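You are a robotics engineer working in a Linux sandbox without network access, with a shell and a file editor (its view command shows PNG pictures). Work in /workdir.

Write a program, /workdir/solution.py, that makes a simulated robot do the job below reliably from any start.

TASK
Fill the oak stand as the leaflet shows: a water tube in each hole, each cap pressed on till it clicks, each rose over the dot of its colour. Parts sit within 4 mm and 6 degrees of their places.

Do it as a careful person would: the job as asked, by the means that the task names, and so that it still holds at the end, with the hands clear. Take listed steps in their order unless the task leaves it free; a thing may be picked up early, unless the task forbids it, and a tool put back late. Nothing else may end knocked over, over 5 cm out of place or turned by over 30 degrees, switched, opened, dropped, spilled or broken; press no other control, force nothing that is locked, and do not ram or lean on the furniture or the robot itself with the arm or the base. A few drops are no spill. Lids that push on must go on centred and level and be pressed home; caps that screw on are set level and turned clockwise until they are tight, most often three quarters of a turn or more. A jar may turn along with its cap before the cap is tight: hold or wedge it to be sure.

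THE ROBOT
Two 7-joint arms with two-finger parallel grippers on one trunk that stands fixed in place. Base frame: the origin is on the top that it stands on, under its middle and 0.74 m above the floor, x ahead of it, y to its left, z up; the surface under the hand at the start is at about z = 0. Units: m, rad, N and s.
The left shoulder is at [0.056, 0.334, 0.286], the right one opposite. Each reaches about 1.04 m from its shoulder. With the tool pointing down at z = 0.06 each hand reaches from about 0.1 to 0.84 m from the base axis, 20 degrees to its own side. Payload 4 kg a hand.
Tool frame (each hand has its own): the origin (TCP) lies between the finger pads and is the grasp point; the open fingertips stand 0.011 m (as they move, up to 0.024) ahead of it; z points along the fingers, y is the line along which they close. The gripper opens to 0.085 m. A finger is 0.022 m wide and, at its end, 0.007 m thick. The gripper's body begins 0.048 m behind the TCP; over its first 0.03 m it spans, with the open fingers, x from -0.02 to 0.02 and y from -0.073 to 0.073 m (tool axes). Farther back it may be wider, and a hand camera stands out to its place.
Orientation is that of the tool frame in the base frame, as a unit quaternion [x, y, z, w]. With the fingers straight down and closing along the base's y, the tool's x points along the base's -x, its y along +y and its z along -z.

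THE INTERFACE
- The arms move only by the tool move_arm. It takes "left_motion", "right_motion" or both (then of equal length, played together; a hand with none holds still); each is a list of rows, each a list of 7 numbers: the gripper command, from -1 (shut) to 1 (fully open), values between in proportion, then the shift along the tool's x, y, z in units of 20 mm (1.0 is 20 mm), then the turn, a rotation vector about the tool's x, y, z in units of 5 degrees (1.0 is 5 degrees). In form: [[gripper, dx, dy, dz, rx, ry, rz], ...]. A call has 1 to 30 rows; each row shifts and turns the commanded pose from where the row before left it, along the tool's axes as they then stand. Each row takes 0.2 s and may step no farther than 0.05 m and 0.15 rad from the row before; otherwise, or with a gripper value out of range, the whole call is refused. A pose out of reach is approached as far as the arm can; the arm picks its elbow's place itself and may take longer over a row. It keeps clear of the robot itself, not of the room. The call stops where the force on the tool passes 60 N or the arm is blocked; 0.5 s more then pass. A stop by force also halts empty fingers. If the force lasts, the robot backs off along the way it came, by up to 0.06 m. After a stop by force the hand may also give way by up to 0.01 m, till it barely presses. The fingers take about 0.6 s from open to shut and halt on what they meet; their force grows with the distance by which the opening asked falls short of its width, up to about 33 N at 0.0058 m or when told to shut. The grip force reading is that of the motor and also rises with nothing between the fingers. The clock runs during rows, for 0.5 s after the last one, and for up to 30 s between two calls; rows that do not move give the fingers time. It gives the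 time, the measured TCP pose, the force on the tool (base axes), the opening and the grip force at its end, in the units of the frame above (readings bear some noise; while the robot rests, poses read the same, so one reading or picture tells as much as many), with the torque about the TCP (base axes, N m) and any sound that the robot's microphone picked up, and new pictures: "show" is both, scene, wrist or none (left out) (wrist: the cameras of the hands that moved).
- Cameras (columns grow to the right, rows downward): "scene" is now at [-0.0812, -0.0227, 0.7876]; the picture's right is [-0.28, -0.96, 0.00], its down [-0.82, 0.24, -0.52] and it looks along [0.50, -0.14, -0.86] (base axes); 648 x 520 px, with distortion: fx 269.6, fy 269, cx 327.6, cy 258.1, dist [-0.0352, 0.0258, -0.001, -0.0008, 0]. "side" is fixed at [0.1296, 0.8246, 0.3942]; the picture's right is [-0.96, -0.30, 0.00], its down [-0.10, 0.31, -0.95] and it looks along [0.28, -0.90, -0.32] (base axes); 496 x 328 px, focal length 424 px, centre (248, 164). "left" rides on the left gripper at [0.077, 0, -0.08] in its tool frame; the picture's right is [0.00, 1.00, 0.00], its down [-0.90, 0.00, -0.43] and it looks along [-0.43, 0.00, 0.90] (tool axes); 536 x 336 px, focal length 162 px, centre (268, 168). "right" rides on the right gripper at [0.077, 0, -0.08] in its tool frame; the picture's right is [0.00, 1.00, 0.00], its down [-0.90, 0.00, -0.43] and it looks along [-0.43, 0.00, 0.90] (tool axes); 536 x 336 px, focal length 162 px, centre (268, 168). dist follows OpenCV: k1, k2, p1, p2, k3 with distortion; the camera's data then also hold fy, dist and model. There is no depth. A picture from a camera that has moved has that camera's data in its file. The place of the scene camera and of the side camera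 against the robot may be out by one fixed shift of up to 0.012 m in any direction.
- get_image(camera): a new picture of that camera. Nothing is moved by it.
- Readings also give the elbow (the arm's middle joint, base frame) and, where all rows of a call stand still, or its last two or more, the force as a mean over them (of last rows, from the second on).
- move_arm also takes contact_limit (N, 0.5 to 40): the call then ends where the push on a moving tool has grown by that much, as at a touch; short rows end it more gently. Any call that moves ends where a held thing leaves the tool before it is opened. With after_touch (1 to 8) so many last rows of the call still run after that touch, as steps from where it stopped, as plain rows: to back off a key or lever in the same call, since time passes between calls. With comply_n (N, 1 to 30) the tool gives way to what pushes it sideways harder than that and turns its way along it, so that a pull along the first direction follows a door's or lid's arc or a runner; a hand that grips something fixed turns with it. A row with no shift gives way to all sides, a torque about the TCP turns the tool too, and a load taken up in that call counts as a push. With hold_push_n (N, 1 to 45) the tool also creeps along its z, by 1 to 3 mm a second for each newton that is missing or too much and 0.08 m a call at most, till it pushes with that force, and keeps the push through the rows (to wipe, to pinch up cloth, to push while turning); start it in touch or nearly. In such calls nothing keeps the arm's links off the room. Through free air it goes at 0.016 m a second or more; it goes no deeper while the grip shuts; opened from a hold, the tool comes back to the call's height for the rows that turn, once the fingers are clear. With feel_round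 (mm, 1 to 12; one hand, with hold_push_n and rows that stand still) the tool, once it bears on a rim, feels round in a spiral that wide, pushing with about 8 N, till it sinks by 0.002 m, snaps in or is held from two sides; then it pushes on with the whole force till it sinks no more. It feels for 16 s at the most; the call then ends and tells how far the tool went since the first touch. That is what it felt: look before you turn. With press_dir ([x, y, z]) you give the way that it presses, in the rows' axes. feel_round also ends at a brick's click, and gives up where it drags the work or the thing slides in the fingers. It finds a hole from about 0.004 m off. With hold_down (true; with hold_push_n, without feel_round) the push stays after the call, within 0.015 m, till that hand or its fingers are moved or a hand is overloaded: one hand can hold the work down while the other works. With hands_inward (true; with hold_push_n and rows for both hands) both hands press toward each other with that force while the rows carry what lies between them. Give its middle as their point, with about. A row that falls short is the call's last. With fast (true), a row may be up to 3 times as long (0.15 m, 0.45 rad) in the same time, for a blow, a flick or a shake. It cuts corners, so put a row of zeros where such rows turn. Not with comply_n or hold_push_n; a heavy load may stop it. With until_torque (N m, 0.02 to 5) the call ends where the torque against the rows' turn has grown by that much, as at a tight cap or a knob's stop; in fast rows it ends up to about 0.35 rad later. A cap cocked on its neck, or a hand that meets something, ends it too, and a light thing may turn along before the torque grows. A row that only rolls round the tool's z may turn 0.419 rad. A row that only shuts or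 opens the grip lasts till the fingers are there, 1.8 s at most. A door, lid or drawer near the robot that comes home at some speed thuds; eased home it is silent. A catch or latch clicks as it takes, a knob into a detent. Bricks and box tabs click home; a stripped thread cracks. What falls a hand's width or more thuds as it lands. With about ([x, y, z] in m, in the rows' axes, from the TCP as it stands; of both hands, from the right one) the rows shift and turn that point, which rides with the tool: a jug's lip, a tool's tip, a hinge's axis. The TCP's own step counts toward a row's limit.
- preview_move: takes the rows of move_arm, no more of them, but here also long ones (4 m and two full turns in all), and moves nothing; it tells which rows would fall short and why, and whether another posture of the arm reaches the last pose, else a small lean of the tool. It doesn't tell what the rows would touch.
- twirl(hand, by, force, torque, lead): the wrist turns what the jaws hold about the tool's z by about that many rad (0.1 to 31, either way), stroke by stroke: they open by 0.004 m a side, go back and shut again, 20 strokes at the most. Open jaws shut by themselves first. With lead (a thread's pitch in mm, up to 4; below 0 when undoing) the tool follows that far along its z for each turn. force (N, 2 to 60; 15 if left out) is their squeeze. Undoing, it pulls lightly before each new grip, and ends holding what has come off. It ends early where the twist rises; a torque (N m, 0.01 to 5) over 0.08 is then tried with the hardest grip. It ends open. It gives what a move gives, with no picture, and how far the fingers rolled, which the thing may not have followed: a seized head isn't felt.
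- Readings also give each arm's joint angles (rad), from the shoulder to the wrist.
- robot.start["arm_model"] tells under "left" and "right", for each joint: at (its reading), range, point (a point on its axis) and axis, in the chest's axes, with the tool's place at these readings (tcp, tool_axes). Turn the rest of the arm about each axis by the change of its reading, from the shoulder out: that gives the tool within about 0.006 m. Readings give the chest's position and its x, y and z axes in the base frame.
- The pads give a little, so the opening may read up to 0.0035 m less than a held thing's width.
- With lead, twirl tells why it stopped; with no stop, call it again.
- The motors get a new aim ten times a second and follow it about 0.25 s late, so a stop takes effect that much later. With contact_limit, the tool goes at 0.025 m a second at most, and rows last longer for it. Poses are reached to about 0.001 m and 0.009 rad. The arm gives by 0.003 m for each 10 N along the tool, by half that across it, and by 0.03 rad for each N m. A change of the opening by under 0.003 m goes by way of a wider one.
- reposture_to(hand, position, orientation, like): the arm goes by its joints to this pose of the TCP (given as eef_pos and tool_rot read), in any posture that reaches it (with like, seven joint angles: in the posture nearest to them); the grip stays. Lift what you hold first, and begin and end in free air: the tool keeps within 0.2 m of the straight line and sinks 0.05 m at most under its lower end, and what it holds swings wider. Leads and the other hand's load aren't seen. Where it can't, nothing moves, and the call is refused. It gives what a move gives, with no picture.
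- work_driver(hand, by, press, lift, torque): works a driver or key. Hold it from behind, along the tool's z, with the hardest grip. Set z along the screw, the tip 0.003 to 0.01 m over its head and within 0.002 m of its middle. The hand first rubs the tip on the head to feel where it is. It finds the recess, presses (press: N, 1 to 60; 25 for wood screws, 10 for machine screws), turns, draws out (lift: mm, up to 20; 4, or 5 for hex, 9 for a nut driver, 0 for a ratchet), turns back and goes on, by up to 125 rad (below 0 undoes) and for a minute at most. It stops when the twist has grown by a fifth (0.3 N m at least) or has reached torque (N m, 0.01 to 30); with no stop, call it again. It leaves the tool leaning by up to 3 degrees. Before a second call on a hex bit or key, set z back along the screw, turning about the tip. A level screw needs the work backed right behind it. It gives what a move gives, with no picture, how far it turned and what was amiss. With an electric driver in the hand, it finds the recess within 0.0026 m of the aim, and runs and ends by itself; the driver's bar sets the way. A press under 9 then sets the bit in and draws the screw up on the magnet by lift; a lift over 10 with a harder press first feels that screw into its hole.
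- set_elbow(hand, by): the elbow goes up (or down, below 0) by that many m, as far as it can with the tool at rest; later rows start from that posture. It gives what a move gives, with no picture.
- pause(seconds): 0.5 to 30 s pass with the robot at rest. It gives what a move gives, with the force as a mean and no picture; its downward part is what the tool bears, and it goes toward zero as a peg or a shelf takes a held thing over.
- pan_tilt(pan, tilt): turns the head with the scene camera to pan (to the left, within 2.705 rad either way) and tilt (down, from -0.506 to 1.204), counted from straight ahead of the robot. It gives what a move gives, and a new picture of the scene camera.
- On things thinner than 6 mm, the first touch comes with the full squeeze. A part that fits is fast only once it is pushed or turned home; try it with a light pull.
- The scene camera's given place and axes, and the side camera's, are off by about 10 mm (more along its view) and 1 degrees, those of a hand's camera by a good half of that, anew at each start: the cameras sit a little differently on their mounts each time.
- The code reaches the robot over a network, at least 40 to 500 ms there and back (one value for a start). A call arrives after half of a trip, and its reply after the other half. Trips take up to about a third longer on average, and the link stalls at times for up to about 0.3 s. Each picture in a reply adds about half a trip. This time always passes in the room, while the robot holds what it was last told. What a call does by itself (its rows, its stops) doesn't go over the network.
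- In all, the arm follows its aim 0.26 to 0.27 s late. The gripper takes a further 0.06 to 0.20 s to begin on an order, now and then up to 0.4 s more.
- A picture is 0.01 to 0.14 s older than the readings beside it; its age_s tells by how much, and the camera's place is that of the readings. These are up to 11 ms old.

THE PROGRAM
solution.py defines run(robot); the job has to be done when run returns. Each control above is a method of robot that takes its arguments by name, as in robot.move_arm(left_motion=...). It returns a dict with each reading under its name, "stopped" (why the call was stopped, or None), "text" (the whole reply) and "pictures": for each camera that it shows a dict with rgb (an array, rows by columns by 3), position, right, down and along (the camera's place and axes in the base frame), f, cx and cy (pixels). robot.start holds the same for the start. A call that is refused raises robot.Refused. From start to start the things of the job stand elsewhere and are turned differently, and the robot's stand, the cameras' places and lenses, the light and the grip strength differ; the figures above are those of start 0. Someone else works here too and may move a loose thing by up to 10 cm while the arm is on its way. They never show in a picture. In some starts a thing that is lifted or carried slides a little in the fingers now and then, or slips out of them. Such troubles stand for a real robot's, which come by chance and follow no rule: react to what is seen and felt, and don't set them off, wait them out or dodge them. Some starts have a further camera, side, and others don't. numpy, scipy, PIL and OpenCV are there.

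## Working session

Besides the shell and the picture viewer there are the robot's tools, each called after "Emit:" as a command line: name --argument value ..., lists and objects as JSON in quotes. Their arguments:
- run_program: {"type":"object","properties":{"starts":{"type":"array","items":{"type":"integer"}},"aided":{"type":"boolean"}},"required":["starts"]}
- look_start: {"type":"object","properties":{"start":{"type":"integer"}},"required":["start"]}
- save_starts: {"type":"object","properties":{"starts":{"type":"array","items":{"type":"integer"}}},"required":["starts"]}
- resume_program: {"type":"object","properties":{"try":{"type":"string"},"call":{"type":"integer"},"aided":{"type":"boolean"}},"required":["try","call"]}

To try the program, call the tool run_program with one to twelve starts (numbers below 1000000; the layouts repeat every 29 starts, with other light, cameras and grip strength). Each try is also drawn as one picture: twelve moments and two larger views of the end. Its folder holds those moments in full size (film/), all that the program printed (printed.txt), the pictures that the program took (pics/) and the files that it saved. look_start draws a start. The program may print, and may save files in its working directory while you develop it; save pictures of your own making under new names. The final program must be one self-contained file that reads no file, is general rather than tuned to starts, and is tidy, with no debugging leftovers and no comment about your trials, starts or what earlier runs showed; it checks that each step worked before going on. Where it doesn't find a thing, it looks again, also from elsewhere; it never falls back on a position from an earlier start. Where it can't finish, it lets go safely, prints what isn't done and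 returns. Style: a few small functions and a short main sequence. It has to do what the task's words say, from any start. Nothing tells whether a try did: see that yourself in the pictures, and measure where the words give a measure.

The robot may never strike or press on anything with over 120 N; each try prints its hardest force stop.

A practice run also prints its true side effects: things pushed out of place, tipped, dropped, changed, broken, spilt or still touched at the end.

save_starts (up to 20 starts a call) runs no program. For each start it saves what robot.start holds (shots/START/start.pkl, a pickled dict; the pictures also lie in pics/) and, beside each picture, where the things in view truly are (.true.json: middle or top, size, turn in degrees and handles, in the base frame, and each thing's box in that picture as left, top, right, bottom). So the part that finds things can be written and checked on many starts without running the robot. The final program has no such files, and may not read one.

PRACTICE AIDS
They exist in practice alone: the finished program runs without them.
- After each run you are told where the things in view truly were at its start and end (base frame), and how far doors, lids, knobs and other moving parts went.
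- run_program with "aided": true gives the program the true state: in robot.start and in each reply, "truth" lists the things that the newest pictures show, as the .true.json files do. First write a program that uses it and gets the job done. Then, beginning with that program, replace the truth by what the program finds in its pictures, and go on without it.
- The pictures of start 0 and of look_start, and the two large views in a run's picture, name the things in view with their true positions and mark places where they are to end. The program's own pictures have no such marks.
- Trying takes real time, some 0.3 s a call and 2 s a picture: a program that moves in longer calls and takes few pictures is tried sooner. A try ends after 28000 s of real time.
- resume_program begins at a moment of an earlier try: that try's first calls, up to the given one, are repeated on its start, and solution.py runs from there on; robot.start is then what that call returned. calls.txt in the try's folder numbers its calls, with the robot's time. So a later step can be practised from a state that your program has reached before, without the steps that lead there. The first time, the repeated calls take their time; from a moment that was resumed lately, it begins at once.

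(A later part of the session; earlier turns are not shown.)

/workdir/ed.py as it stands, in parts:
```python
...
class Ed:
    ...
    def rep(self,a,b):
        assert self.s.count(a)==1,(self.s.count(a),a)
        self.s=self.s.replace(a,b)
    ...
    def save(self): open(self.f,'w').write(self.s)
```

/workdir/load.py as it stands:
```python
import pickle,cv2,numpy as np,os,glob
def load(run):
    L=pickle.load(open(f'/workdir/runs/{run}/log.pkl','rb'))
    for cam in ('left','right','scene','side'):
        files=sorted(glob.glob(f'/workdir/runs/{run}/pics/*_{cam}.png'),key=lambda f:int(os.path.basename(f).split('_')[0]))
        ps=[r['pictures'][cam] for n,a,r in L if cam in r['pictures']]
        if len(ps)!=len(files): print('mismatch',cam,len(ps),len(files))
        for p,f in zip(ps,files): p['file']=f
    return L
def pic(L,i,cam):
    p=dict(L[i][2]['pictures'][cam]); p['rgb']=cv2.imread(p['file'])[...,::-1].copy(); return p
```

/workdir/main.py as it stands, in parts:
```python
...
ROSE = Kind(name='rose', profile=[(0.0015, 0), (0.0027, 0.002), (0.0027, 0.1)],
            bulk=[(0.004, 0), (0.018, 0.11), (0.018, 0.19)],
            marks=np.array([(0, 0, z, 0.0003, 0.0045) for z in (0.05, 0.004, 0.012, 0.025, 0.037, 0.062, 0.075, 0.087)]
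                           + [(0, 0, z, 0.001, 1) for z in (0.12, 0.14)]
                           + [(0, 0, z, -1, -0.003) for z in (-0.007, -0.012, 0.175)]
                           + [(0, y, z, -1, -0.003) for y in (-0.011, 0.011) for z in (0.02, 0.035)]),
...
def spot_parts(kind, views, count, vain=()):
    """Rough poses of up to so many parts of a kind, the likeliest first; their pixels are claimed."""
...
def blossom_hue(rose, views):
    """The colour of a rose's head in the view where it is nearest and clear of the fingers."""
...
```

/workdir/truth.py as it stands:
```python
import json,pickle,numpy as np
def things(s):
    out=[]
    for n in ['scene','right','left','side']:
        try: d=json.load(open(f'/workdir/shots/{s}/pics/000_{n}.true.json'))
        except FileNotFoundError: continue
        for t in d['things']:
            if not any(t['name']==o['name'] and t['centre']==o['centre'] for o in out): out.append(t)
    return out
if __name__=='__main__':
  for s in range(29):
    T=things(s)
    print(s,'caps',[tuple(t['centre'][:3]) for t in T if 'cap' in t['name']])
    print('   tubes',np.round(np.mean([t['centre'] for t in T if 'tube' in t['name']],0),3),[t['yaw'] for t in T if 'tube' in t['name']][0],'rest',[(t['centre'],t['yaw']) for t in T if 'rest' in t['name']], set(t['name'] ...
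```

```bash
cd /workdir && sed -n 820,1250p main.py
```

```text
        poses = [hand_pose(centre + Z * height, bearing(-hand[:3, 0]) + turn) @ pose(-X * 0.07)
                 for turn in (0, 45, -45, 90, -90, 135, -135, 180) for height in (0.12, 0.16)]
    else:
        over = pose((centre - put(part, Z * kind.grip)) * [1, 1, 0] + 0.1 * Z) @ hand
        poses = [over @ pose([-back, aside, 0]) for back in (0, 0.05) for aside in (0.035, -0.035, 0)]
    return [T for T in poses if not hidden(arm.cell.screens(), (T @ arm.camera.mount)[:3, 3], centre)]


def approach(cell, kind, part, hole):
    """Brings a hand over the part to look at it; gives the arm and the roll and tilt of its grip."""
    for arm, roll, tilt in grips(cell, kind, part, hole)[:20]:
        arm.other.park()
        hand = grip_pose(kind, part, roll, tilt)
        if arm.visit(lookouts(arm, kind, part, hand), 0.005, [pose(Z * 0.035) @ hand, hand]):
            cell.tried.append((arm, roll, tilt))
            return arm, roll, tilt
    raise Setback(f'the {kind.name} cannot be reached')


def close_on(arm, kind, hole):
    """Grips hard, but a rose's head only in one stroke to a little under its width, which goes with its colour."""
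    cell = arm.cell
    if kind is not ROSE:
        arm.set_opening(0)
        cell.strength = arm.read('grip_force') if holding(arm, kind) else cell.strength
        return
    white, purple = norm(cell.dots[hole]) < 0.5, cell.dots[hole][2] > 0.3
    width = 0.0401 if white else 0.034 if purple else 0.0378
    for less in (0, 0.0015, 0.003):
        arm.set_opening(kind.opening)
        arm.set_opening(width - less - 0.0058 * ROSE_SQUEEZE / cell.strength)
        if arm.read('grip_force') > ROSE_SQUEEZE / 2:
            break


def holding(arm, kind):
    least = 0.015 if kind is ROSE else 2 * kind.bulk[0][0] - 0.005
    return arm.read('opening') > least and arm.read('grip_force') > 1.5


def pick(cell, kind, part, hole):
    """Takes up the part; gives the arm and the part's pose in its hand."""
    if kind is TUBE and part[2, 2] < 0.7:
        part = open_end_up(cell, part)
    arm, roll, tilt = approach(cell, kind, part, hole)
    views = [arm.look(cell.screens())]
    seen = look_again(cell, kind, part, views)
    if angle(seen[:3, 2], part[:3, 2]) < 45:
        arm.opening = kind.opening
        if not arm.visit([pose(Z * rise) @ grip_pose(kind, seen, roll, tilt) for rise in (0.035, 0.06)], -0.003):
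            raise Setback(f'the {kind.name} cannot be reached')
        view = arm.look(cell.screens())
        if view.sees(middle(kind, seen)):
            views.append(view)
            seen = look_again(cell, kind, seen, views)
    if kind is CAP and not is_upright(seen, views):
        turn_cap(cell, seen, hole)
        raise Setback('the cap had to be turned')
    return arm, lift(arm, kind, hole, seen, grip_pose(kind, seen, roll, tilt))


def lift(arm, kind, hole, part, hand):
    """Goes down to the grip, closes and lifts; gives the part's pose in the hand."""
    arm.go(pose(Z * 0.03) @ hand)
    if not arm.shift(Z * (hand[2, 3] - arm.pose[2, 3]), 0.005, contact_limit=4):
        blocked = arm.pose[2, 3] - hand[2, 3] > 0.005
        arm.shift(Z * (0.05 if blocked else 0.002))
        if blocked:
            raise Setback(f'the fingers met something beside the {kind.name}')
    close_on(arm, kind, hole)
    hold = inv(arm.pose) @ part
    hold[1, 3] -= put(hold, Z * kind.grip)[1]
    if not holding(arm, kind):
        arm.set_opening(kind.opening)
    arm.load, arm.taken_at, arm.cell.clicked = [(kind, hold)], arm.pose, False
    arm.shift(Z * 0.06, 0.012)
    if not holding(arm, kind):
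        raise Setback(f'the {kind.name} did not come up')
    return hold


def turn_cap(cell, cap, hole):
    """Tips a cap that lies on its side or upside down over, a quarter turn at a time, or first moves it into the open."""
    if not grips(cell, ASKEW_CAP, cap, hole):
        cap = lay_aside(pick(cell, CAP._replace(tilts=(0, 15, -15, 75, -75, 90)), cap, hole)[0])
    arm, _ = pick(cell, ASKEW_CAP, cap, hole)
    tipped = lay_aside(arm, -np.copysign(np.pi / 2, arm.pose[2, 0]))
    if cap[2, 2] > 0.7:
        centre = middle(CAP, tipped) * [1, 1, 0] + 0.012 * Z
        turn_cap(cell, axis_pose(centre, -tipped[:3, 2] * [1, 1, 0]) @ pose(-Z * CAP.grip), hole)


def lay_aside(arm, tip=0.):
    """Sets the load down on a free spot, tipped by so much from how it was taken; gives its pose there."""
    (kind, hold), lows = arm.load[0], []
    arm.other.park()
    spots = ground(0, 0.03).reshape(-1, 3)
    spots = sorted(spots[box_distance(arm.cell.boxes()[1:], spots) > 0.055], key=lambda spot: norm(spot - 0.35 * X))
    for spot, yaw in product(spots[:24], np.radians(range(0, 360, 30))):
        hand = pose(turn=Z * yaw) @ pose(turn=turn_of(arm.taken_at)) @ pose(turn=Y * tip)
        body = put(hand @ hold, lathe(kind.bulk))
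        lows.append(pose(spot - [*body.mean(0)[:2], body[:, 2].min()]) @ hand)
    arm.visit(pose(Z * 0.04) @ np.array(lows)[arm.clearance(pose(Z * 0.015) @ lows) > 0.006])
    arm.shift(-Z * arm.pose[2, 3], 0.005, contact_limit=3)
    arm.set_opening(kind.opening)
    arm.load, part = [], arm.pose @ hold
    arm.shift(Z * 0.06)
    return part


# ---------------------------------------------------------------- setting in

def load_spheres(kind, hold):
    radius, z = np.transpose(kind.bulk)
    stations = np.linspace(radius[0], z[-1] - min(radius[-1], z[-1] / 2), 9)
    return np.column_stack([put(hold, stations[:, None] * Z), np.interp(stations, z, radius)])


def watch(arm, point, sides, elevation=25, leeway=75):
    """Brings the hand's camera to see the point from about one of these sides; False if there is no such place."""
    boxes, options = arm.cell.boxes(), []
    for side, distance in product(range(0, 360, 15), (0.16, 0.19, 0.23, 0.27)):
        eye = point + distance * (heading(side) * np.cos(np.radians(elevation)) + Z * np.sin(np.radians(elevation)))
        off = abs(wrap(np.subtract(sides, side))).min()
        cost = off / 20 + distance * 15 + max(-arm.sign * heading(side)[1], 0) * 3
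        if off < leeway and not hidden(boxes, eye, point + 0.02 * unit(eye - point)):
            for tilt, roll in product((30, 45, 60), (-np.pi / 2, np.pi / 2)):
                goal = hand_pose(eye, side, tilt) @ pose(turn=Z * roll) @ pose(-arm.camera.mount[:3, 3])
                options.append((cost + tilt / 60 + max(0.06 - arm.comfort([goal])[0], 0) * 30, goal))
    return arm.visit([goal for _, goal in sorted(options, key=lambda option: option[0])], 0.015)


def carry(arm, kind, hole, hold):
    """Brings the part over its hole."""
    paths = (arm.route(over, [seated]) for _, over, seated in places(arm, kind, hole, hold)[:12])
    path = next((path for path in paths if path), None)
    if not (path and arm.follow(path) and holding(arm, kind)):
        raise Setback(f'the {kind.name} did not get to the stand')


def mouth_of(cell, kind, hole, views):
    """The middle of the opening that takes the part, with z along the way in."""
    if kind is not CAP:
        return cell.seat(kind, hole) @ pose(Z * (kind.entry - kind.seat))
    tube, shares = seated_pose(cell, TUBE, hole, views)
    if shares.max() < 0.4:
        raise Setback('the tube is not in its hole')
    return (tube if shares.min() > 0.5 else cell.seat(TUBE, hole)) @ pose(Z * kind.entry)


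def seated_pose(cell, kind, hole, views):
    """The pose of a part that is at its seat, and how well each view bears it out."""
    seat = cell.seat(kind, hole)
    if kind is TUBE:
        return measure(TUBE, seat, views, (0.001, 0.001, 0.002, 0.04, 0.04, 0), 0.02, (0.043, 1))
    if kind is CAP:
        return fit(lathe(CAP.profile), seat, views, (0.003, 0.003, 0.002, 0.03, 0.03, 0), (0.002, 1), reaches=(6, 4, 2, 2))
    stem, shares = fit(lathe([(0.0027, 0.06), (0.0027, 0.13)]), seat @ pose(Z * 0.02), views,
                       (0.001, 0.001, 0, 0.05, 0.05, 0), (0.067, 0.088), reaches=(12, 8, 5, 3, 2, 2))
    return stem @ pose(-Z * 0.02), shares


def observers(arm, kind, hold, turn):
    """The hands whose cameras see the carried part; the other hand comes to look from its side."""
    foot = put(arm.pose, hold[:3, 3])
    own = bearing((arm.pose @ arm.camera.mount)[:3, 3] - foot) + turn
    point = foot + Z * (0.025 if kind is ROSE else -0.01)
    return [arm] + [arm.other] * watch(arm.other, point, (own - kind.apart, own + kind.apart))


def looks(eyes):
    return [eye.look() for eye in eyes]


def line_up(arm, kind, hole, hold, eyes, least):
    """Measures the part in the hand and moves it over its opening; gives the hold and, if that worked, the opening."""
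    slack = (0.004, 0.002, 0.004, 0.15, 0.2, 0) if kind is ROSE else (0.004, 0.0005, 0.004, 0.02, 0.2, 0)
    for _ in range(4):
        views = looks(eyes)
        part, shares = measure(kind, arm.pose @ aligned_to_fingers(hold), views, slack, kind.grip, (-1, 0.095))
        if not holding(arm, kind):
            raise Setback(f'the {kind.name} slipped out')
        if shares.min() < least:
            break
        hold, mouth = inv(arm.pose) @ part, mouth_of(arm.cell, kind, hole, views)
        goal = aligned(part, mouth @ pose(Z * HOVER))
        if norm(goal[:3, 3] - part[:3, 3]) < 0.008 and angle(goal[:3, 2], part[:3, 2]) < 4:
            return hold, mouth
        if arm.clearance([goal @ inv(hold)], alone=True)[0] < 0 or not arm.go(goal @ inv(hold)):
            break
    return hold, None


def aligned_to_fingers(hold):
    """The hold rolled about the part's axis so that its y is along the fingers' line of closing."""
    return hold @ pose(turn=Z * np.radians(bearing(hold[1, :3]) - 90))


def push_in(arm, kind, hold, mouth):
    """Lowers the part into its opening, feeling round if it bears on the rim; True if it went in."""
    above, down, way = aligned(arm.pose @ hold, mouth @ pose(Z * 0.006)), -mouth[:3, 2], kind.entry - kind.seat
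    arm.go(above @ inv(hold), 0.012)
    arm.settle(hold[:3, 3], above[:3, 3])

    def left_to_go():
        return put(inv(mouth) @ arm.pose, hold[:3, 3])[2] + way

    def is_in():
        return arm.cell.clicked or left_to_go() < min(0.008, 0.6 * way)

    arm.shift(down * (left_to_go() + kind.beyond), 0.005, contact_limit=kind.push)
    if not is_in() and kind is not ROSE and holding(arm, kind):
        arm.follow([arm.pose] * 2, hold_push_n=12, feel_round=3, press_dir=(down @ arm.pose[:3, :3]).tolist())
    return is_in()


def set_in(arm, kind, hole, hold):
    """Sets the carried part in, lets go and checks that it stays."""
    cell = arm.cell
    for turn, least in ((0, 0.5), (30, 0.45), (-30, 0.4), (15, 0.3), (-15, 0.2)):
        eyes = observers(arm, kind, hold, turn)
        hold, mouth = line_up(arm, kind, hole, hold, eyes, least)
        if mouth is not None:
            if push_in(arm, kind, hold, mouth) and (kind is not ROSE or is_seated(cell, kind, hole, looks(eyes[-1:]))):
                break
            arm.shift(Z * (mouth[2, 3] + HOVER - put(arm.pose, hold[:3, 3])[2]), 0.01)
    else:
        raise Setback(f'the {kind.name} did not go in')
    release(arm, kind, hole, hold)
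    if kind is ROSE:
        straighten(arm, hole, hold, eyes)
    arm.shift(Z * 0.05)
    if not is_seated(cell, kind, hole, looks(eyes)):
        raise Setback(f'the {kind.name} did not stay in place')


def release(arm, kind, hole, hold):
    """Stands the part upright in the middle of its hole and opens the fingers."""
    seat = arm.cell.seat(kind, hole)
    upright = aligned(arm.pose @ hold, pose(Z * (put(arm.pose, hold[:3, 3])[2] - seat[2, 3])) @ seat)
    arm.go(upright @ inv(hold), 0.004)
    arm.settle(put(hold, Z * kind.grip), put(upright, Z * kind.grip))
    arm.set_opening(kind.opening + LEEWAY)
    arm.load = []


def straighten(arm, hole, hold, eyes):
    """Takes a rose whose tube has sunk to one side between the open fingers and stands it up again."""
    for _ in range(3):
        cap, shares = seated_pose(arm.cell, CAP, hole, looks(eyes))
        off = (middle(CAP, cap) - middle(CAP, arm.cell.seat(CAP, hole))) * [1, 1, 0]
        if shares.min() < 0.6 or norm(off) < 0.003:
            break
        arm.shift(unit(off) * 0.012, 0.004)
        close_on(arm, ROSE, hole)
        arm.shift(Z * 0.002 - unit(off) * 0.012, 0.004)
        release(arm, ROSE, hole, hold)


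def is_seated(cell, kind, hole, views):
    """Whether one of the views shows the part in its place."""
    found = (seated_pose(cell, kind, hole, [view]) for view in views)
    return any(shares[0] > 0.62 and norm(middle(kind, part) - middle(kind, cell.seat(kind, hole))) < 0.009
               and angle(part[:3, 2], Z) < 15 for part, shares in found)


def recount(cell, hole):
    """Looks from two sides which parts are in place at the hole, up to the one that was being set in."""
    count, views = cell.filled[hole], []
    cell.filled[hole] += 1
    for arm in cell.arms:
        arm.other.park()
        if watch(arm, middle(CAP, cell.seat(CAP, hole)), [arm.sign * 35]):
            views.append(arm.look())
    seen = [step + 1 for step in range(count + 1) if is_seated(cell, STEPS[step], hole, views)]
    cell.filled[hole] = max(seen, default=0) if views else count


def press_home(cell, hole):
    """Presses on a cap from above with shut fingers, harder each time, until it has clicked."""
    top = put(cell.seat(CAP, hole), Z * (CAP.bulk[-1][1] + fingertip(0) + 0.015))
    for force, arm in product((6, 15, 25), cell.arms):
        if not cell.clicked:
            arm.other.park()
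            arm.opening = 0.
            if arm.visit([hand_pose(top, yaw + 6 * force) for yaw in range(0, 360, 30)], 0.005):
                arm.shift(-Z * 0.025, 0.003, contact_limit=force)
                arm.shift(Z * 0.05)
            arm.opening = 0.085
    return cell.clicked


# ---------------------------------------------------------------- the job

def next_part(cell, kind, hole):
    """Takes a loose part for this hole off the list, from left to right as the holes are filled."""
    cell.loose.sort(key=lambda loose: -loose[1][1, 3])
    fitting = [k for k, (other, _, colour) in enumerate(cell.loose)
               if other is kind and (colour is None or norm(cell.dots - colour, axis=1).argmin() == hole)]
    if not fitting:
        raise Setback(f'no {kind.name} was seen')
    return cell.loose.pop(fitting[cell.attempt // 2 % len(fitting)])[1]


def let_go(arm):
    """Lays aside what the hand may still hold, and opens the hand."""
    if arm.load and holding(arm, arm.load[0][0]):
        lay_aside(arm)
    arm.opening, arm.load = 0.085, []


def fill(cell, kind, hole):
    """Tries one step at one hole; after a setback it looks anew at the hole and at the table."""
    before, doubtful = cell.filled[hole], cell.attempt > 1
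    try:
        arm, hold = pick(cell, kind, next_part(cell, kind, hole), hole)
        doubtful = True
        carry(arm, kind, hole, hold)
        set_in(arm, kind, hole, hold)
        cell.filled[hole], doubtful = before + 1, False
    except Setback as setback:
        print(f'hole {hole + 1}: {setback}')
    for arm in cell.arms:
        let_go(arm)
    if doubtful:
        recount(cell, hole)
    cell.attempt += 1
    if cell.filled[hole] > before:
        cell.attempt, cell.tried, cell.vain = 0, [], []
    if cell.attempt or cell.filled == [1] * 5:
        take_stock(cell, overviews(cell))


def work(cell):
    """Does each step at all holes before the next one; a hole that keeps failing is left as it is."""
    holes, tries = list(range(5)), [0] * 5
    while holes:
        hole = min(holes, key=lambda hole: cell.filled[hole])
        kind = STEPS[cell.filled[hole]]
        fill(cell, kind, hole)
        tries[hole] += 1
        if kind is CAP and cell.filled[hole] == 2 and not press_home(cell, hole):
            print(f'not done: the cap of hole {hole + 1} from the left has not clicked')
        if cell.filled[hole] == len(STEPS) or tries[hole] == 14:
            holes.remove(hole)


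def run(robot):
    cell = Cell(robot)
    try:
        cell.left.park()
        get_bearings(cell)
        work(cell)
    except Setback as setback:
        print(setback)
    for arm in cell.arms:
        arm.park()
    for hole, count in enumerate(cell.filled):
        for kind in STEPS[count:]:
            print(f'not done: the {kind.name} of hole {hole + 1} from the left')
```

```bash
cd /workdir && cat dev.py && cat mk.py && cat s.sh o.sh && cat drop.py && cat ed.py
```

```text
class Logged:
    def __init__(self, robot):
        self.robot, self.start, self.Refused, self.log = robot, robot.start, robot.Refused, []
        self.keep('start', {}, robot.start)
    def keep(self, name, args, reply):
        r = dict(reply)
        r['pictures'] = {c: {k: v for k, v in p.items() if k != 'rgb'} for c, p in reply.get('pictures', {}).items()}
        self.log.append((name, args, r))
    def __getattr__(self, name):
        def call(**args):
            try: reply = getattr(self.robot, name)(**args)
            except self.Refused as e:
                say('REFUSED', name, str(e)[:200]); raise
            self.keep(name, args, reply)
            if name != 'preview_move':
                extra = [l[:260] for l in reply['text'].split('\n') if not l.startswith(('left_', 'right_', 'chest', 'head', 'time', 'pictures', 'left joints', 'right joints'))]
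                if extra: say('    .', name, extra)
            return reply
        return call

def say(*t):
    print(len(LOG.log) - 1, *t, file=OUT, flush=True)
def mm(v): return np.round(np.asarray(v) * 1000, 1)
def ps(T): return f'{mm(T[:3,3])} lean {angle(T[:3,2],Z):.1f}@{bearing(T[:3,2]):.0f}'
def truth_near(kind, T):
    c = put(T, Z * kind.bulk[-1][1] / 2)
    for n, a, r in LOG.log[:-4:-1]:
        ts = [t for t in r.get('truth') or [] if {'tube': 'water', 'cap': 'cap', 'rose': 'single'}[kind.name] in t['name']]
        if ts:
            t = min(ts, key=lambda t: norm(t['centre'] - c))
            return f"err {mm(c - t['centre'])} true tilt {t['tilt']}"
    return ''
def spy(name, after):
    f = globals()[name]
    def g(*a, **k):
        r = f(*a, **k); after(r, *a, **k); return r
    globals()[name] = g
spy('measure', lambda r, kind, guess, views, slack, pivot, *a: say('  measure', kind.name, ps(r[0]), 'moved', mm((inv(guess) @ r[0] @ pose(Z * pivot))[:3, 3] - Z * pivot), 'turned %.1f' % angle(guess[:3, 2], r[0][:3, 2]), r[1].round(2), truth_near(kind, r[0])))
MEAS = []
spy('measure', lambda r, kind, guess, views, slack, pivot, shown=(-1, 1): MEAS.append((kind.name, guess, [v.i for v in views], slack, pivot, shown, r)))
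_look = Arm.look
def _look2(self, *a):
    v = _look(self, *a); v.i = len(LOG.log) - 1; return v
Arm.look = _look2
spy('fit', lambda r, *a, **k: say('CALIB', r[1].round(2), [(mm((inv(c.given) @ c.mount)[:3, 3]), np.degrees(turn_of(inv(c.given) @ c.mount)).round(2)) for c in k['cameras']]) if k.get('cameras') else None)
spy('seated_pose', lambda r, cell, kind, hole, views: say('  seated', kind.name, mm(put(r[0], Z * min(kind.bulk[-1][1], 0.095)) - put(cell.seat(kind, hole), Z * min(kind.bulk[-1][1], 0.095))), r[1].round(2), truth_near(kind, r[0])))
spy('approach', lambda r, cell, kind, part, hole: say('PICK', kind.name, hole, r[0].side, r[1:], ps(part), 't=%.0f' % cell.reply['time']))
spy('pick', lambda r, *a: say('  picked', mm(r[0].read('opening')), r[0].read('grip_force')))
spy('carry', lambda r, arm, *a: say('  carried', mm(arm.pose[:3, 3]), 'cam', round(bearing(arm.pose[:3, 0])), mm(arm.read('opening')), arm.read('grip_force'), np.round(arm.read('joint angles'), 1)))
spy('watch', lambda r, arm, point, sides, *a: say('  watch', r, arm.side, round(bearing((arm.pose @ arm.camera.mount)[:3, 3] - point)), 'wanted', np.round(sides), 'dist', mm(norm((arm.pose @ arm.camera.mount)[:3, 3] - point)), 'tilt', round(angle(arm.pose[:3, 2], -Z)), np.round(arm.read('joint angles'), 1)))
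spy('push_in', lambda r, arm, kind, hold, mouth: say('  push', r, 'foot', mm(put(arm.pose, hold[:3, 3]) - mouth[:3, 3]), 'F', arm.read('force')))
spy('is_seated', lambda r, cell, kind, hole, views: say('  is_seated', r, truth_near(kind, cell.seat(kind, hole))))
spy('take_stock', lambda r, cell, views: len(cell.dots) and say('STOCK', len(views), *[f'{k.name[0]}{np.rint(middle(k, p) * 1000).astype(int).tolist()}' + ('L' if p[2, 2] < 0.7 and k is not ROSE else '') + (f'{norm(cell.dots - c, axis=1).argmin()}/{norm(cell.dots - c, axis=1).min():.2f}' if c is not None else '') for k, p, c in cell.loose]))
spy('get_bearings', lambda r, cell: say('STAND', ps(cell.stand), cell.dots.astype(float).round(2).tolist()))
spy('hollowness', lambda r, *a: say('  hollow %.2f' % r))
spy('look_again', lambda r, cell, kind, part, views: say('  look_again', ps(r), truth_near(kind, r)) if r[2, 2] < 0.7 and kind is not ROSE else None)
spy('close_on', lambda r, arm, kind, hole: kind is ROSE and say('  closed', mm(arm.opening), mm(arm.read('opening')), arm.read('grip_force')))
spy('recount', lambda r, cell, hole: say('RECOUNT', cell.filled))
spy('lay_aside', lambda r, *a: say('  set_down', ps(r)))
_init = Setback.__init__
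class Enough(BaseException): pass
SETBACKS = []
def _setback(self, *a):
    say('SETBACK', *a); _init(self, *a); SETBACKS.append(a)
    if len(SETBACKS) > MAX_SETBACKS: raise Enough()
Setback.__init__ = _setback

KINDS = {k.name: k for k in STEPS}
STATES = {}
def snapshot(cell):
    STATES[len(LOG.log) - 1] = dict(stand=cell.stand, dots=cell.dots, furniture=list(cell.furniture), filled=list(cell.filled), strength=cell.strength, attempt=cell.attempt,
        loose=[(k.name, p, c) for k, p, c in cell.loose],
        arms={a.side: dict({k: v for k, v in vars(a).items() if k not in ('cell', 'camera', 'load')}, camera=dict(vars(a.camera))) for a in cell.arms})
def restore(robot, st):
    cell = Cell.__new__(Cell)
    cell.robot, cell.reply = robot, robot.start
    cell.stand, cell.dots, cell.furniture, cell.filled = st['stand'], st['dots'], st['furniture'], list(st['filled'])
    cell.loose = [(KINDS[k], p, c) for k, p, c in st['loose']]; cell.strength = st.get('strength', 36); cell.clicked = False; cell.tried = []; cell.vain = []; cell.attempt = st.get('attempt', 0)
    for side, d in st['arms'].items():
        a = Arm.__new__(Arm); vars(a).update(d); a.cell, a.load = cell, []
        a.camera = Camera.__new__(Camera); vars(a.camera).update(d['camera']); setattr(cell, side, a)
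    cell.arms = cell.left, cell.right
    return cell
_fill = fill
def fill(cell, kind, hole):
    snapshot(cell); say('STATE', cell.filled, 't=%.0f' % cell.reply['time'], 'cpu %.0f' % __import__('time').process_time())
    if STOP_AT and sum(cell.filled) >= STOP_AT: raise Enough()
    return _fill(cell, kind, hole)

_run = run
def run(robot):
    import pickle, base64
    global LOG, OUT
    np.set_printoptions(suppress=True, linewidth=200)
    OUT = open('out.txt', 'w')
    LOG = Logged(robot)
    try:
        if 'experiment' in globals():
            experiment(restore(LOG, pickle.loads(base64.b64decode(RESUME))) if RESUME else Cell(LOG))
        elif RESUME:
            cell = restore(LOG, pickle.loads(base64.b64decode(RESUME)))
            work(cell)
            for arm in cell.arms: arm.park()
        else:
            _run(LOG)
    except Enough:
        print('stopped early')
    finally:
        pickle.dump(LOG.log, open('log.pkl', 'wb')); pickle.dump(STATES, open('states.pkl', 'wb')); pickle.dump(MEAS, open('meas.pkl', 'wb'))
import argparse,pickle,base64
p=argparse.ArgumentParser(); p.add_argument('--resume',nargs=2); p.add_argument('--max',type=int,default=3); p.add_argument('--stop',type=int,default=0); p.add_argument('--extra'); a=p.parse_args()
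res=None
if a.resume: res=base64.b64encode(pickle.dumps(pickle.load(open(f'runs/{a.resume[0]}/states.pkl','rb'))[int(a.resume[1])])).decode()
s=open('main.py').read()+open('dev.py').read()+f'\nMAX_SETBACKS={a.max}\nSTOP_AT={a.stop}\nRESUME={res!r}\n'+(open(a.extra).read() if a.extra else '')
compile(s,'solution.py','exec'); open('solution.py','w').write(s)
#!/bin/bash
# summary: setbacks, touches, weak shares, big errors
python3 - "$@" <<'P'
import sys,re
for run in sys.argv[1:]:
    print('==',run)
    lines=open(f'/workdir/runs/{run}/out.txt').read().split('\n'); last=''
    for l in lines:
        show=False
        if 'PICK' in l: last=' '.join(l.split()[:7]); continue
        if re.search('SETBACK|RECOUNT|REFUSED|out of reach|thud|left the tool|push False|is_seated False|watch False|DROPPED|look_again|set_down|blocked|force stop|CALIB',l): show=True
        m=re.search(r'measure (\w+).*turned (\S+) \[([\d. ]+)\]( err \[([-\d. ]+)\])?',l)
        if m:
            sh=[float(x) for x in m.group(3).split()]; er=[abs(float(x)) for x in (m.group(5) or '0').split()]
            if min(sh)<0.5 or max(er)>(5 if m.group(1)=='rose' else 2) or float(m.group(2))>6: show=True
        m=re.search(r'is_seated True err \[([-\d. ]+)\] true tilt (\d+)',l)
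        if m and (max(abs(float(x)) for x in m.group(1).split())>3.2 or int(m.group(2))>2): show=True
        m=re.search(r'hollow (\S+)',l)
        if m and float(m.group(1))>1.3: show=True
        m=re.search(r'picked (\S+) (\S+)',l)
        if m and 'rose' in last and float(m.group(2))>11.5: show=True
        if show:
            if last: print(last); last=''
            print(re.sub(r'move_arm \[.','',l)[:170])
    print([l for l in lines if 'STATE' in l][-1:])
P
#!/bin/bash
cut -c1-${W:-175} runs/$1/out.txt | sed -e 's/move_arm \["stopped in row \([0-9]*\) ([a-z]* hand): the force on the tool changed.*/touch \1/' -e "s/move_arm \['heard: snap'.*/snap/"

DROPS = {('tube', 1): 0.4, ('tube', 3): 0.7, ('cap', 0): 0.4, ('cap', 2): 0.6, ('cap', 3): 0.7, ('rose', 1): 0.3, ('rose', 3): 0.6}
_carry = carry
def carry(arm, kind, hole, hold):
    share = DROPS.pop((kind.name, hole), None)
    if share is None: return _carry(arm, kind, hole, hold)
    paths = (arm.route(over, [seated]) for _, over, seated in places(arm, kind, hole, hold)[:12])
    path = next((path for path in paths if path), None)
    k = max(int(len(path) * share), 1)
    arm.follow(path[:k]); arm.opening = 0.06; arm.follow(path[k:k + 2])
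    say('DROPPED', mm(arm.pose[:3, 3]))
    raise Setback('dropped on purpose')

TIPS = {2: 0.026, 4: -0.026}
_release = release
def release(arm, kind, hole, hold):
    _release(arm, kind, hole, hold)
    if kind is ROSE and hole in TIPS:
        by = arm.pose[:3, 1] * TIPS.pop(hole)
        arm.shift(by, 0.003); arm.shift(-by, 0.003); say('TIPPED')
import re
class Ed:
    def __init__(self,f='main.py'): self.f=f; self.s=open(f).read()
    def rep(self,a,b):
        assert self.s.count(a)==1,(self.s.count(a),a)
        self.s=self.s.replace(a,b)
    def fn(self,name,new,indent=''):
        L=self.s.split('\n'); i=[k for k,l in enumerate(L) if l.startswith(indent+'def '+name+'(')]
        assert len(i)==1,(name,i); i=i[0]; j=i+1
        while j<len(L) and (L[j]=='' or L[j].startswith(indent+' ')): j+=1
        while L[j-1]=='': j-=1
        self.s='\n'.join(L[:i]+new.rstrip('\n').split('\n')+L[j:])
        self.s=re.sub(r'\n{4,}','\n\n\n',self.s)
    def save(self): open(self.f,'w').write(self.s)
```

```bash
cd /workdir && cat t_stock.py && cat off.py && nproc && ls runs | tail -12
```

```text
from off import *
import sys,main
def stock(run,end):
    L=load(run); cell=cell_of(run,end); vs=[view_at(cell,L,i) for i in looks(L,end-22,end)[-6:]]
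    t=time.process_time(); take_stock(cell,vs); t=time.process_time()-t
    tr={}
    for v in vs:
        for x in L[v.i][2].get('truth') or []: tr[(x['name'],*np.round(x['centre'],3))]=x
    out=[]
    for k,p,c in cell.loose:
        ts=[x for x in tr.values() if NAMES[k.name] in x['name']]; m=middle(k,p); x=min(ts,key=lambda x:norm(x['centre']-m))
        if norm(x['centre']-m)>0.011 or abs(angle(p[:3,2],Z)-x['tilt'])>4: out.append(f"{k.name}{np.rint(m*1000).astype(int).tolist()} lean {angle(p[:3,2],Z):.0f}@{bearing(p[:3,2]):.0f} err {mm(m-x['centre']).round()} true {x['tilt']}@{x['yaw']+90}")
    print(run,end,len(cell.loose),'%.0fs'%t,*out,flush=True)
    return cell,vs
if __name__=='__main__':
    for run in sys.argv[1:]:
        for l in open(f'runs/{run}/out.txt'):
            if ' STOCK ' in l and int(l.split()[0])>70: stock(run,int(l.split()[0]))
from main import *
from load import *
from truth import things
import time,pickle
np.set_printoptions(precision=2,suppress=True,linewidth=190)
def mm(v): return np.round(np.asarray(v) * 1000, 1)
def ps(T): return f'{mm(T[:3,3])} lean {angle(T[:3,2],Z):.1f}@{bearing(T[:3,2]):.0f}'
KINDS={k.name:k for k in STEPS}
NAMES={'tube': 'water', 'cap': 'cap', 'rose': 'single'}
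def truth_near(L,i,kind,T):
    c=put(T,Z*kind.bulk[-1][1]/2)
    for n,a,r in L[i:max(i-3,0):-1]:
        ts=[t for t in r.get('truth') or [] if NAMES[kind.name] in t['name']]
        if ts:
            t=min(ts,key=lambda t:norm(t['centre']-c)); return f"err {mm(c-t['centre'])} true tilt {t['tilt']}"
def cell_of(run,at=None):
    S=pickle.load(open(f'/workdir/runs/{run}/states.pkl','rb')); st=S[max([k for k in S if k<=at] or [min(S)]) if at is not None else min(S)]
    cell=Cell.__new__(Cell)
    cell.stand, cell.dots, cell.furniture, cell.filled = st['stand'], st['dots'], st['furniture'], list(st['filled'])
    cell.loose = [(KINDS[k], p, c) for k, p, c in st['loose']]
    for side, d in st['arms'].items():
        a = Arm.__new__(Arm); vars(a).update(d); a.cell, a.load = cell, []
        a.camera = Camera.__new__(Camera); vars(a.camera).update(d['camera']); setattr(cell, side, a)
    cell.arms = cell.left, cell.right; cell.attempt=st.get('attempt',0); cell.tried=[]; cell.vain=[]
    return cell
def view_at(cell,L,i):
    r=L[i][2]; side=[s for s in r['pictures'] if s in ('left','right')][0]; cell.reply=r; arm=getattr(cell,side)
    v=View(pic(L,i,side),arm.camera,arm.pose,arm.boxes()+arm.other.boxes()); v.file=r['pictures'][side]['file']; v.i=i; v.side=side
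    return v
def looks(L,lo,hi): return [i for i in range(max(lo,1),min(hi+1,len(L))) if L[i][2].get('pictures')]
def draw(v,shapes,scale=4,half=60,centre=None):
    im=cv2.resize(cv2.imread(v.file),None,fx=scale,fy=scale,interpolation=cv2.INTER_CUBIC)
    for pts,col in shapes:
        mix,_=outline(v,pts); P=mix@pts
        for p,s in zip(v.project(P),v.sees(P)): cv2.circle(im,tuple(np.rint((p+0.5)*scale).astype(int)),1,col if s else (255,0,0),-1)
    c=np.rint((v.project(shapes[0][0].mean(0) if centre is None else centre)+0.5)*scale).astype(int); h=half*scale
    im=cv2.copyMakeBorder(im,h,h,h,h,0); c=np.clip(c,0,[536*scale,336*scale])
    im=im[c[1]:c[1]+2*h,c[0]:c[0]+2*h].copy(); cv2.putText(im,f'{v.i} {v.side}',(3,14),0,0.5,(0,0,255),1); return im
def sheet(ims,cols,out='v/a.png'):
    ims=list(ims)
    while len(ims)%cols: ims.append(ims[0]*0)
    cv2.imwrite(out,np.vstack([np.hstack(ims[i:i+cols]) for i in range(0,len(ims),cols)]))
2
030_start3
030_start6
030_start8
030_start9
031_start22
031_start9
036_start16
036_start21
036_start26
036_start8
037_start2
037_start9
```

```bash
cd /workdir && cat > e4.py <<'E'
from ed import Ed
e=Ed()
e.rep('''def spot_parts(kind, views, count, vain=()):''','''def spot_parts(kind, lies, views, count, vain):''')
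e.rep('''    for height, lean, covered in kind.lies:
''','''    for height, lean, covered in lies:
''')
e.rep('''        cell.loose += [(kind, part, blossom_hue(part, views) if kind is ROSE else None)
                       for part in spot_parts(kind, views, missing, [spot for of, spot in cell.vain if of is kind])]
''','''        lies, vain = kind.lies[:None if cell.attempt else 1], [spot for of, spot in cell.vain if of is kind]
        cell.loose += [(kind, part, blossom_hue(part, views) if kind is ROSE else None)
                       for part in spot_parts(kind, lies, views, missing, vain)]
''')
e.save()
E
python3 e4.py && time python3 t_stock.py 036_start8 036_start26 036_start16 && python3 mk.py --max 8
```

```text
036_start8 226 10 5s
036_start26 224 10 4s
036_start26 406 6 17s
036_start26 456 6 19s
036_start26 507 6 19s
036_start26 557 6 17s
036_start26 612 6 19s
036_start26 650 6 18s
036_start16 229 10 4s
real	2m4.157s
user	2m3.495s
sys	0m0.331s
```

Emit:
run_program --starts '[9,26,8,3]' --aided true

```text
start 9: the program ran to its end; ended at 1327 s after 642 calls; force stops 0; side effects: none; picture: runs/038_start9/film.png
truly, at the start (base frame, m): water tube middle [0.229, 0.291, 0.045], turned -94.0 degrees; single rose middle [0.261, -0.454, 0.027], turned -101.0 degrees; water tube middle [0.225, 0.235, 0.045], turned -94.0 degrees; single rose middle [0.304, -0.232, 0.026], turned -94.0 degrees; water tube middle [0.221, 0.18, 0.045], turned -94.0 degrees; single rose middle [0.246, -0.527, 0.027], turned -100.0 degrees; water tube middle [0.283, 0.259, 0.045], turned -94.0 degrees; single rose middle [0.289, -0.311, 0.027], turned -103.0 degrees; water tube middle [0.279, 0.204, 0.045], turned -94.0 degrees; single rose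 middle [0.275, -0.382, 0.029], turned -98.0 degrees; pierced cap middle [0.341, 0.215, 0.007], turned 27.0 degrees; pierced cap middle [0.116, -0.022, 0.007], turned 74.0 degrees; pierced cap middle [0.211, 0.025, 0.007], turned 92.0 degrees; pierced cap middle [0.072, 0.167, 0.007], turned -45.0 degrees; pierced cap middle [0.337, -0.143, 0.007], turned -34.0 degrees; leaflet middle [0.52, 0.096, 0.133], turned -88.0 degrees
truly, at the end (base frame, m): water tube middle [0.165, 0.014, 0.052], turned -112.0 degrees; single rose middle [0.164, 0.014, 0.111], turned 50.0 degrees; water tube middle [0.165, -0.13, 0.052], turned -111.0 degrees; single rose middle [0.168, -0.057, 0.11], turned 2.0 degrees; water tube middle [0.164, -0.274, 0.052], turned -83.0 degrees; single rose middle [0.165, -0.13, 0.11], turned 30.0 degrees; water tube middle [0.166, -0.057, 0.052], turned -94.0 degrees; single rose middle [0.167, -0.204, 0.11], turned 54.0 degrees; water tube middle [0.166, -0.202, 0.052], turned -112.0 degrees; single rose middle [0.169, -0.275, 0.11], turned -4.0 degrees; pierced cap middle [0.165, 0.014, 0.09], turned 25.0 degrees; pierced cap middle [0.166, -0.202, 0.09], turned -108.0 degrees; pierced cap middle [0.165, -0.13, 0.09], turned 92.0 degrees; pierced cap middle [0.166, -0.057, 0.09], turned -44.0 degrees; pierced cap middle [0.164, -0.274, 0.09], turned 14.0 degrees; stem rest middle [0.281, -0.387, 0.018], turned -101.0 degrees
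hole 5: the cap did not get to the stand
hole 5: the cap did not get to the stand

start 26: the program ran to its end; ended at 1056 s after 595 calls; force stops 0; side effects: none; picture: runs/038_start26/film.png
truly, at the start (base frame, m): water tube middle [0.213, 0.206, 0.045], turned -67.0 degrees; single rose middle [0.351, -0.473, 0.027], turned -100.0 degrees; water tube middle [0.235, 0.155, 0.045], turned -67.0 degrees; single rose middle [0.391, -0.25, 0.026], turned -93.0 degrees; water tube middle [0.257, 0.104, 0.045], turned -67.0 degrees; single rose middle [0.337, -0.546, 0.027], turned -99.0 degrees; water tube middle [0.275, 0.203, 0.045], turned -67.0 degrees; single rose middle [0.377, -0.329, 0.027], turned -102.0 degrees; water tube middle [0.298, 0.152, 0.045], turned -67.0 degrees; single rose middle [0.364, -0.4, 0.029], turned -97.0 degrees; pierced cap middle [0.135, 0.181, 0.007], turned -151.0 degrees; pierced cap middle [0.351, -0.075, 0.011], turned 35.0 degrees; pierced cap middle [0.105, -0.109, 0.007], turned 146.0 degrees; pierced cap middle [0.113, 0.013, 0.007], turned 115.0 degrees; pierced cap middle [0.316, -0.153, 0.007], turned 80.0 degrees; leaflet middle [0.519, 0.03, 0.133], turned -90.0 degrees
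truly, at the end (base frame, m): water tube middle [0.164, -0.035, 0.052], turned -49.0 degrees; single rose middle [0.164, -0.037, 0.111], turned 43.0 degrees; water tube middle [0.165, -0.18, 0.052], turned -112.0 degrees; single rose middle [0.166, -0.107, 0.11], turned -6.0 degrees; water tube middle [0.165, -0.324, 0.052], turned -66.0 degrees; single rose middle [0.166, -0.18, 0.11], turned 29.0 degrees; water tube middle [0.164, -0.108, 0.052], turned -45.0 degrees; single rose middle [0.164, -0.254, 0.11], turned 50.0 degrees; water tube middle [0.164, -0.253, 0.052], turned -49.0 degrees; single rose middle [0.167, -0.325, 0.111], turned -6.0 degrees; pierced cap middle [0.164, -0.035, 0.09], turned -157.0 degrees; pierced cap middle [0.165, -0.18, 0.09], turned 34.0 degrees; pierced cap middle [0.164, -0.253, 0.09], turned 60.0 degrees; pierced cap middle [0.164, -0.108, 0.09], turned -64.0 degrees; pierced cap middle [0.165, -0.324, 0.09], turned 141.0 degrees; stem rest middle [0.371, -0.405, 0.018], turned -100.0 degrees

start 8: the program ran to its end; ended at 1028 s after 529 calls; force stops 0; side effects: none; picture: runs/038_start8/film.png
truly, at the start (base frame, m): water tube middle [0.175, 0.329, 0.045], turned -96.0 degrees; single rose middle [0.343, -0.382, 0.027], turned -95.0 degrees; water tube middle [0.169, 0.274, 0.045], turned -96.0 degrees; single rose middle [0.364, -0.157, 0.026], turned -88.0 degrees; water tube middle [0.164, 0.218, 0.045], turned -96.0 degrees; single rose middle [0.336, -0.456, 0.027], turned -94.0 degrees; water tube middle [0.228, 0.296, 0.045], turned -96.0 degrees; single rose middle [0.357, -0.237, 0.027], turned -97.0 degrees; water tube middle [0.222, 0.24, 0.045], turned -96.0 degrees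; single rose middle [0.35, -0.309, 0.029], turned -92.0 degrees; pierced cap middle [0.012, 0.138, 0.007], turned 14.0 degrees; pierced cap middle [0.324, 0.245, 0.007], turned 130.0 degrees; pierced cap middle [0.284, 0.186, 0.007], turned -14.0 degrees; pierced cap middle [0.063, 0.401, 0.007], turned -88.0 degrees; pierced cap middle [0.317, 0.299, 0.007], turned -24.0 degrees; leaflet middle [0.467, 0.116, 0.133], turned -90.0 degrees
truly, at the end (base frame, m): water tube middle [0.115, 0.065, 0.052], turned -37.0 degrees; single rose middle [0.343, -0.382, 0.027], turned -95.0 degrees; water tube middle [0.116, -0.079, 0.052], turned -23.0 degrees; single rose middle [0.364, -0.157, 0.026], turned -88.0 degrees; water tube middle [0.116, -0.224, 0.052], turned -66.0 degrees; single rose middle [0.336, -0.456, 0.027], turned -94.0 degrees; water tube middle [0.115, -0.007, 0.052], turned -129.0 degrees; single rose middle [0.357, -0.237, 0.027], turned -97.0 degrees; water tube middle [0.115, -0.152, 0.052], turned 113.0 degrees; single rose middle [0.35, -0.309, 0.029], turned -92.0 degrees; pierced cap middle [0.012, 0.138, 0.007], turned 14.0 degrees; pierced cap middle [0.115, -0.007, 0.09], turned 128.0 degrees; pierced cap middle [0.116, -0.079, 0.09], turned 1.0 degrees; pierced cap middle [0.063, 0.401, 0.007], turned -88.0 degrees; pierced cap middle [0.115, 0.065, 0.09], turned -37.0 degrees; cactus middle [0.49, -0.61, 0.081], turned -90.0 degrees
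hole 1: the cap cannot be reached
hole 1: the cap cannot be reached
hole 2: the cap cannot be reached
hole 2: the cap cannot be reached
hole 2: the cap is not where it was seen
hole 3: the cap cannot be reached
hole 3: the cap cannot be reached
hole 4: the cap cannot be reached
stopped early

start 3: the program ran to its end; ended at 838 s after 546 calls; force stops 0; side effects: none; picture: runs/038_start3/film.png
truly, at the start (base frame, m): water tube middle [0.291, 0.354, 0.045], turned -86.0 degrees; single rose middle [0.359, -0.416, 0.027], turned -107.0 degrees; water tube middle [0.295, 0.298, 0.045], turned -86.0 degrees; single rose middle [0.427, -0.2, 0.026], turned -101.0 degrees; water tube middle [0.299, 0.242, 0.045], turned -86.0 degrees; single rose middle [0.337, -0.487, 0.027], turned -106.0 degrees; water tube middle [0.349, 0.33, 0.045], turned -86.0 degrees; single rose middle [0.403, -0.277, 0.027], turned -109.0 degrees; water tube middle [0.353, 0.274, 0.045], turned -86.0 degrees; single rose middle [0.381, -0.346, 0.029], turned -104.0 degrees; pierced cap middle [0.218, 0.352, 0.007], turned 115.0 degrees; pierced cap middle [0.225, 0.403, 0.007], turned -134.0 degrees; pierced cap middle [0.46, 0.391, 0.007], turned 19.0 degrees; pierced cap middle [0.417, 0.254, 0.007], turned 46.0 degrees; pierced cap middle [0.219, 0.104, 0.007], turned -29.0 degrees; leaflet middle [0.602, 0.185, 0.133], turned -88.0 degrees
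truly, at the end (base frame, m): water tube middle [0.265, 0.115, 0.052], turned -45.0 degrees; single rose middle [0.264, 0.116, 0.111], turned 38.0 degrees; water tube middle [0.266, -0.029, 0.052], turned -45.0 degrees; single rose middle [0.268, 0.042, 0.11], turned 1.0 degrees; water tube middle [0.266, -0.175, 0.052], turned -86.0 degrees; single rose middle [0.266, -0.028, 0.11], turned 23.0 degrees; water tube middle [0.266, 0.042, 0.052], turned -132.0 degrees; single rose middle [0.267, -0.106, 0.111], turned 50.0 degrees; water tube middle [0.266, -0.103, 0.052], turned -132.0 degrees; single rose middle [0.268, -0.177, 0.111], turned -7.0 degrees; pierced cap middle [0.266, -0.029, 0.09], turned -170.0 degrees; pierced cap middle [0.265, 0.115, 0.09], turned -29.0 degrees; pierced cap middle [0.266, 0.042, 0.09], turned 70.0 degrees; pierced cap middle [0.266, -0.104, 0.09], turned 45.0 degrees; pierced cap middle [0.265, -0.175, 0.09], turned -24.0 degrees; stem rest middle [0.388, -0.348, 0.018], turned -108.0 degrees
```

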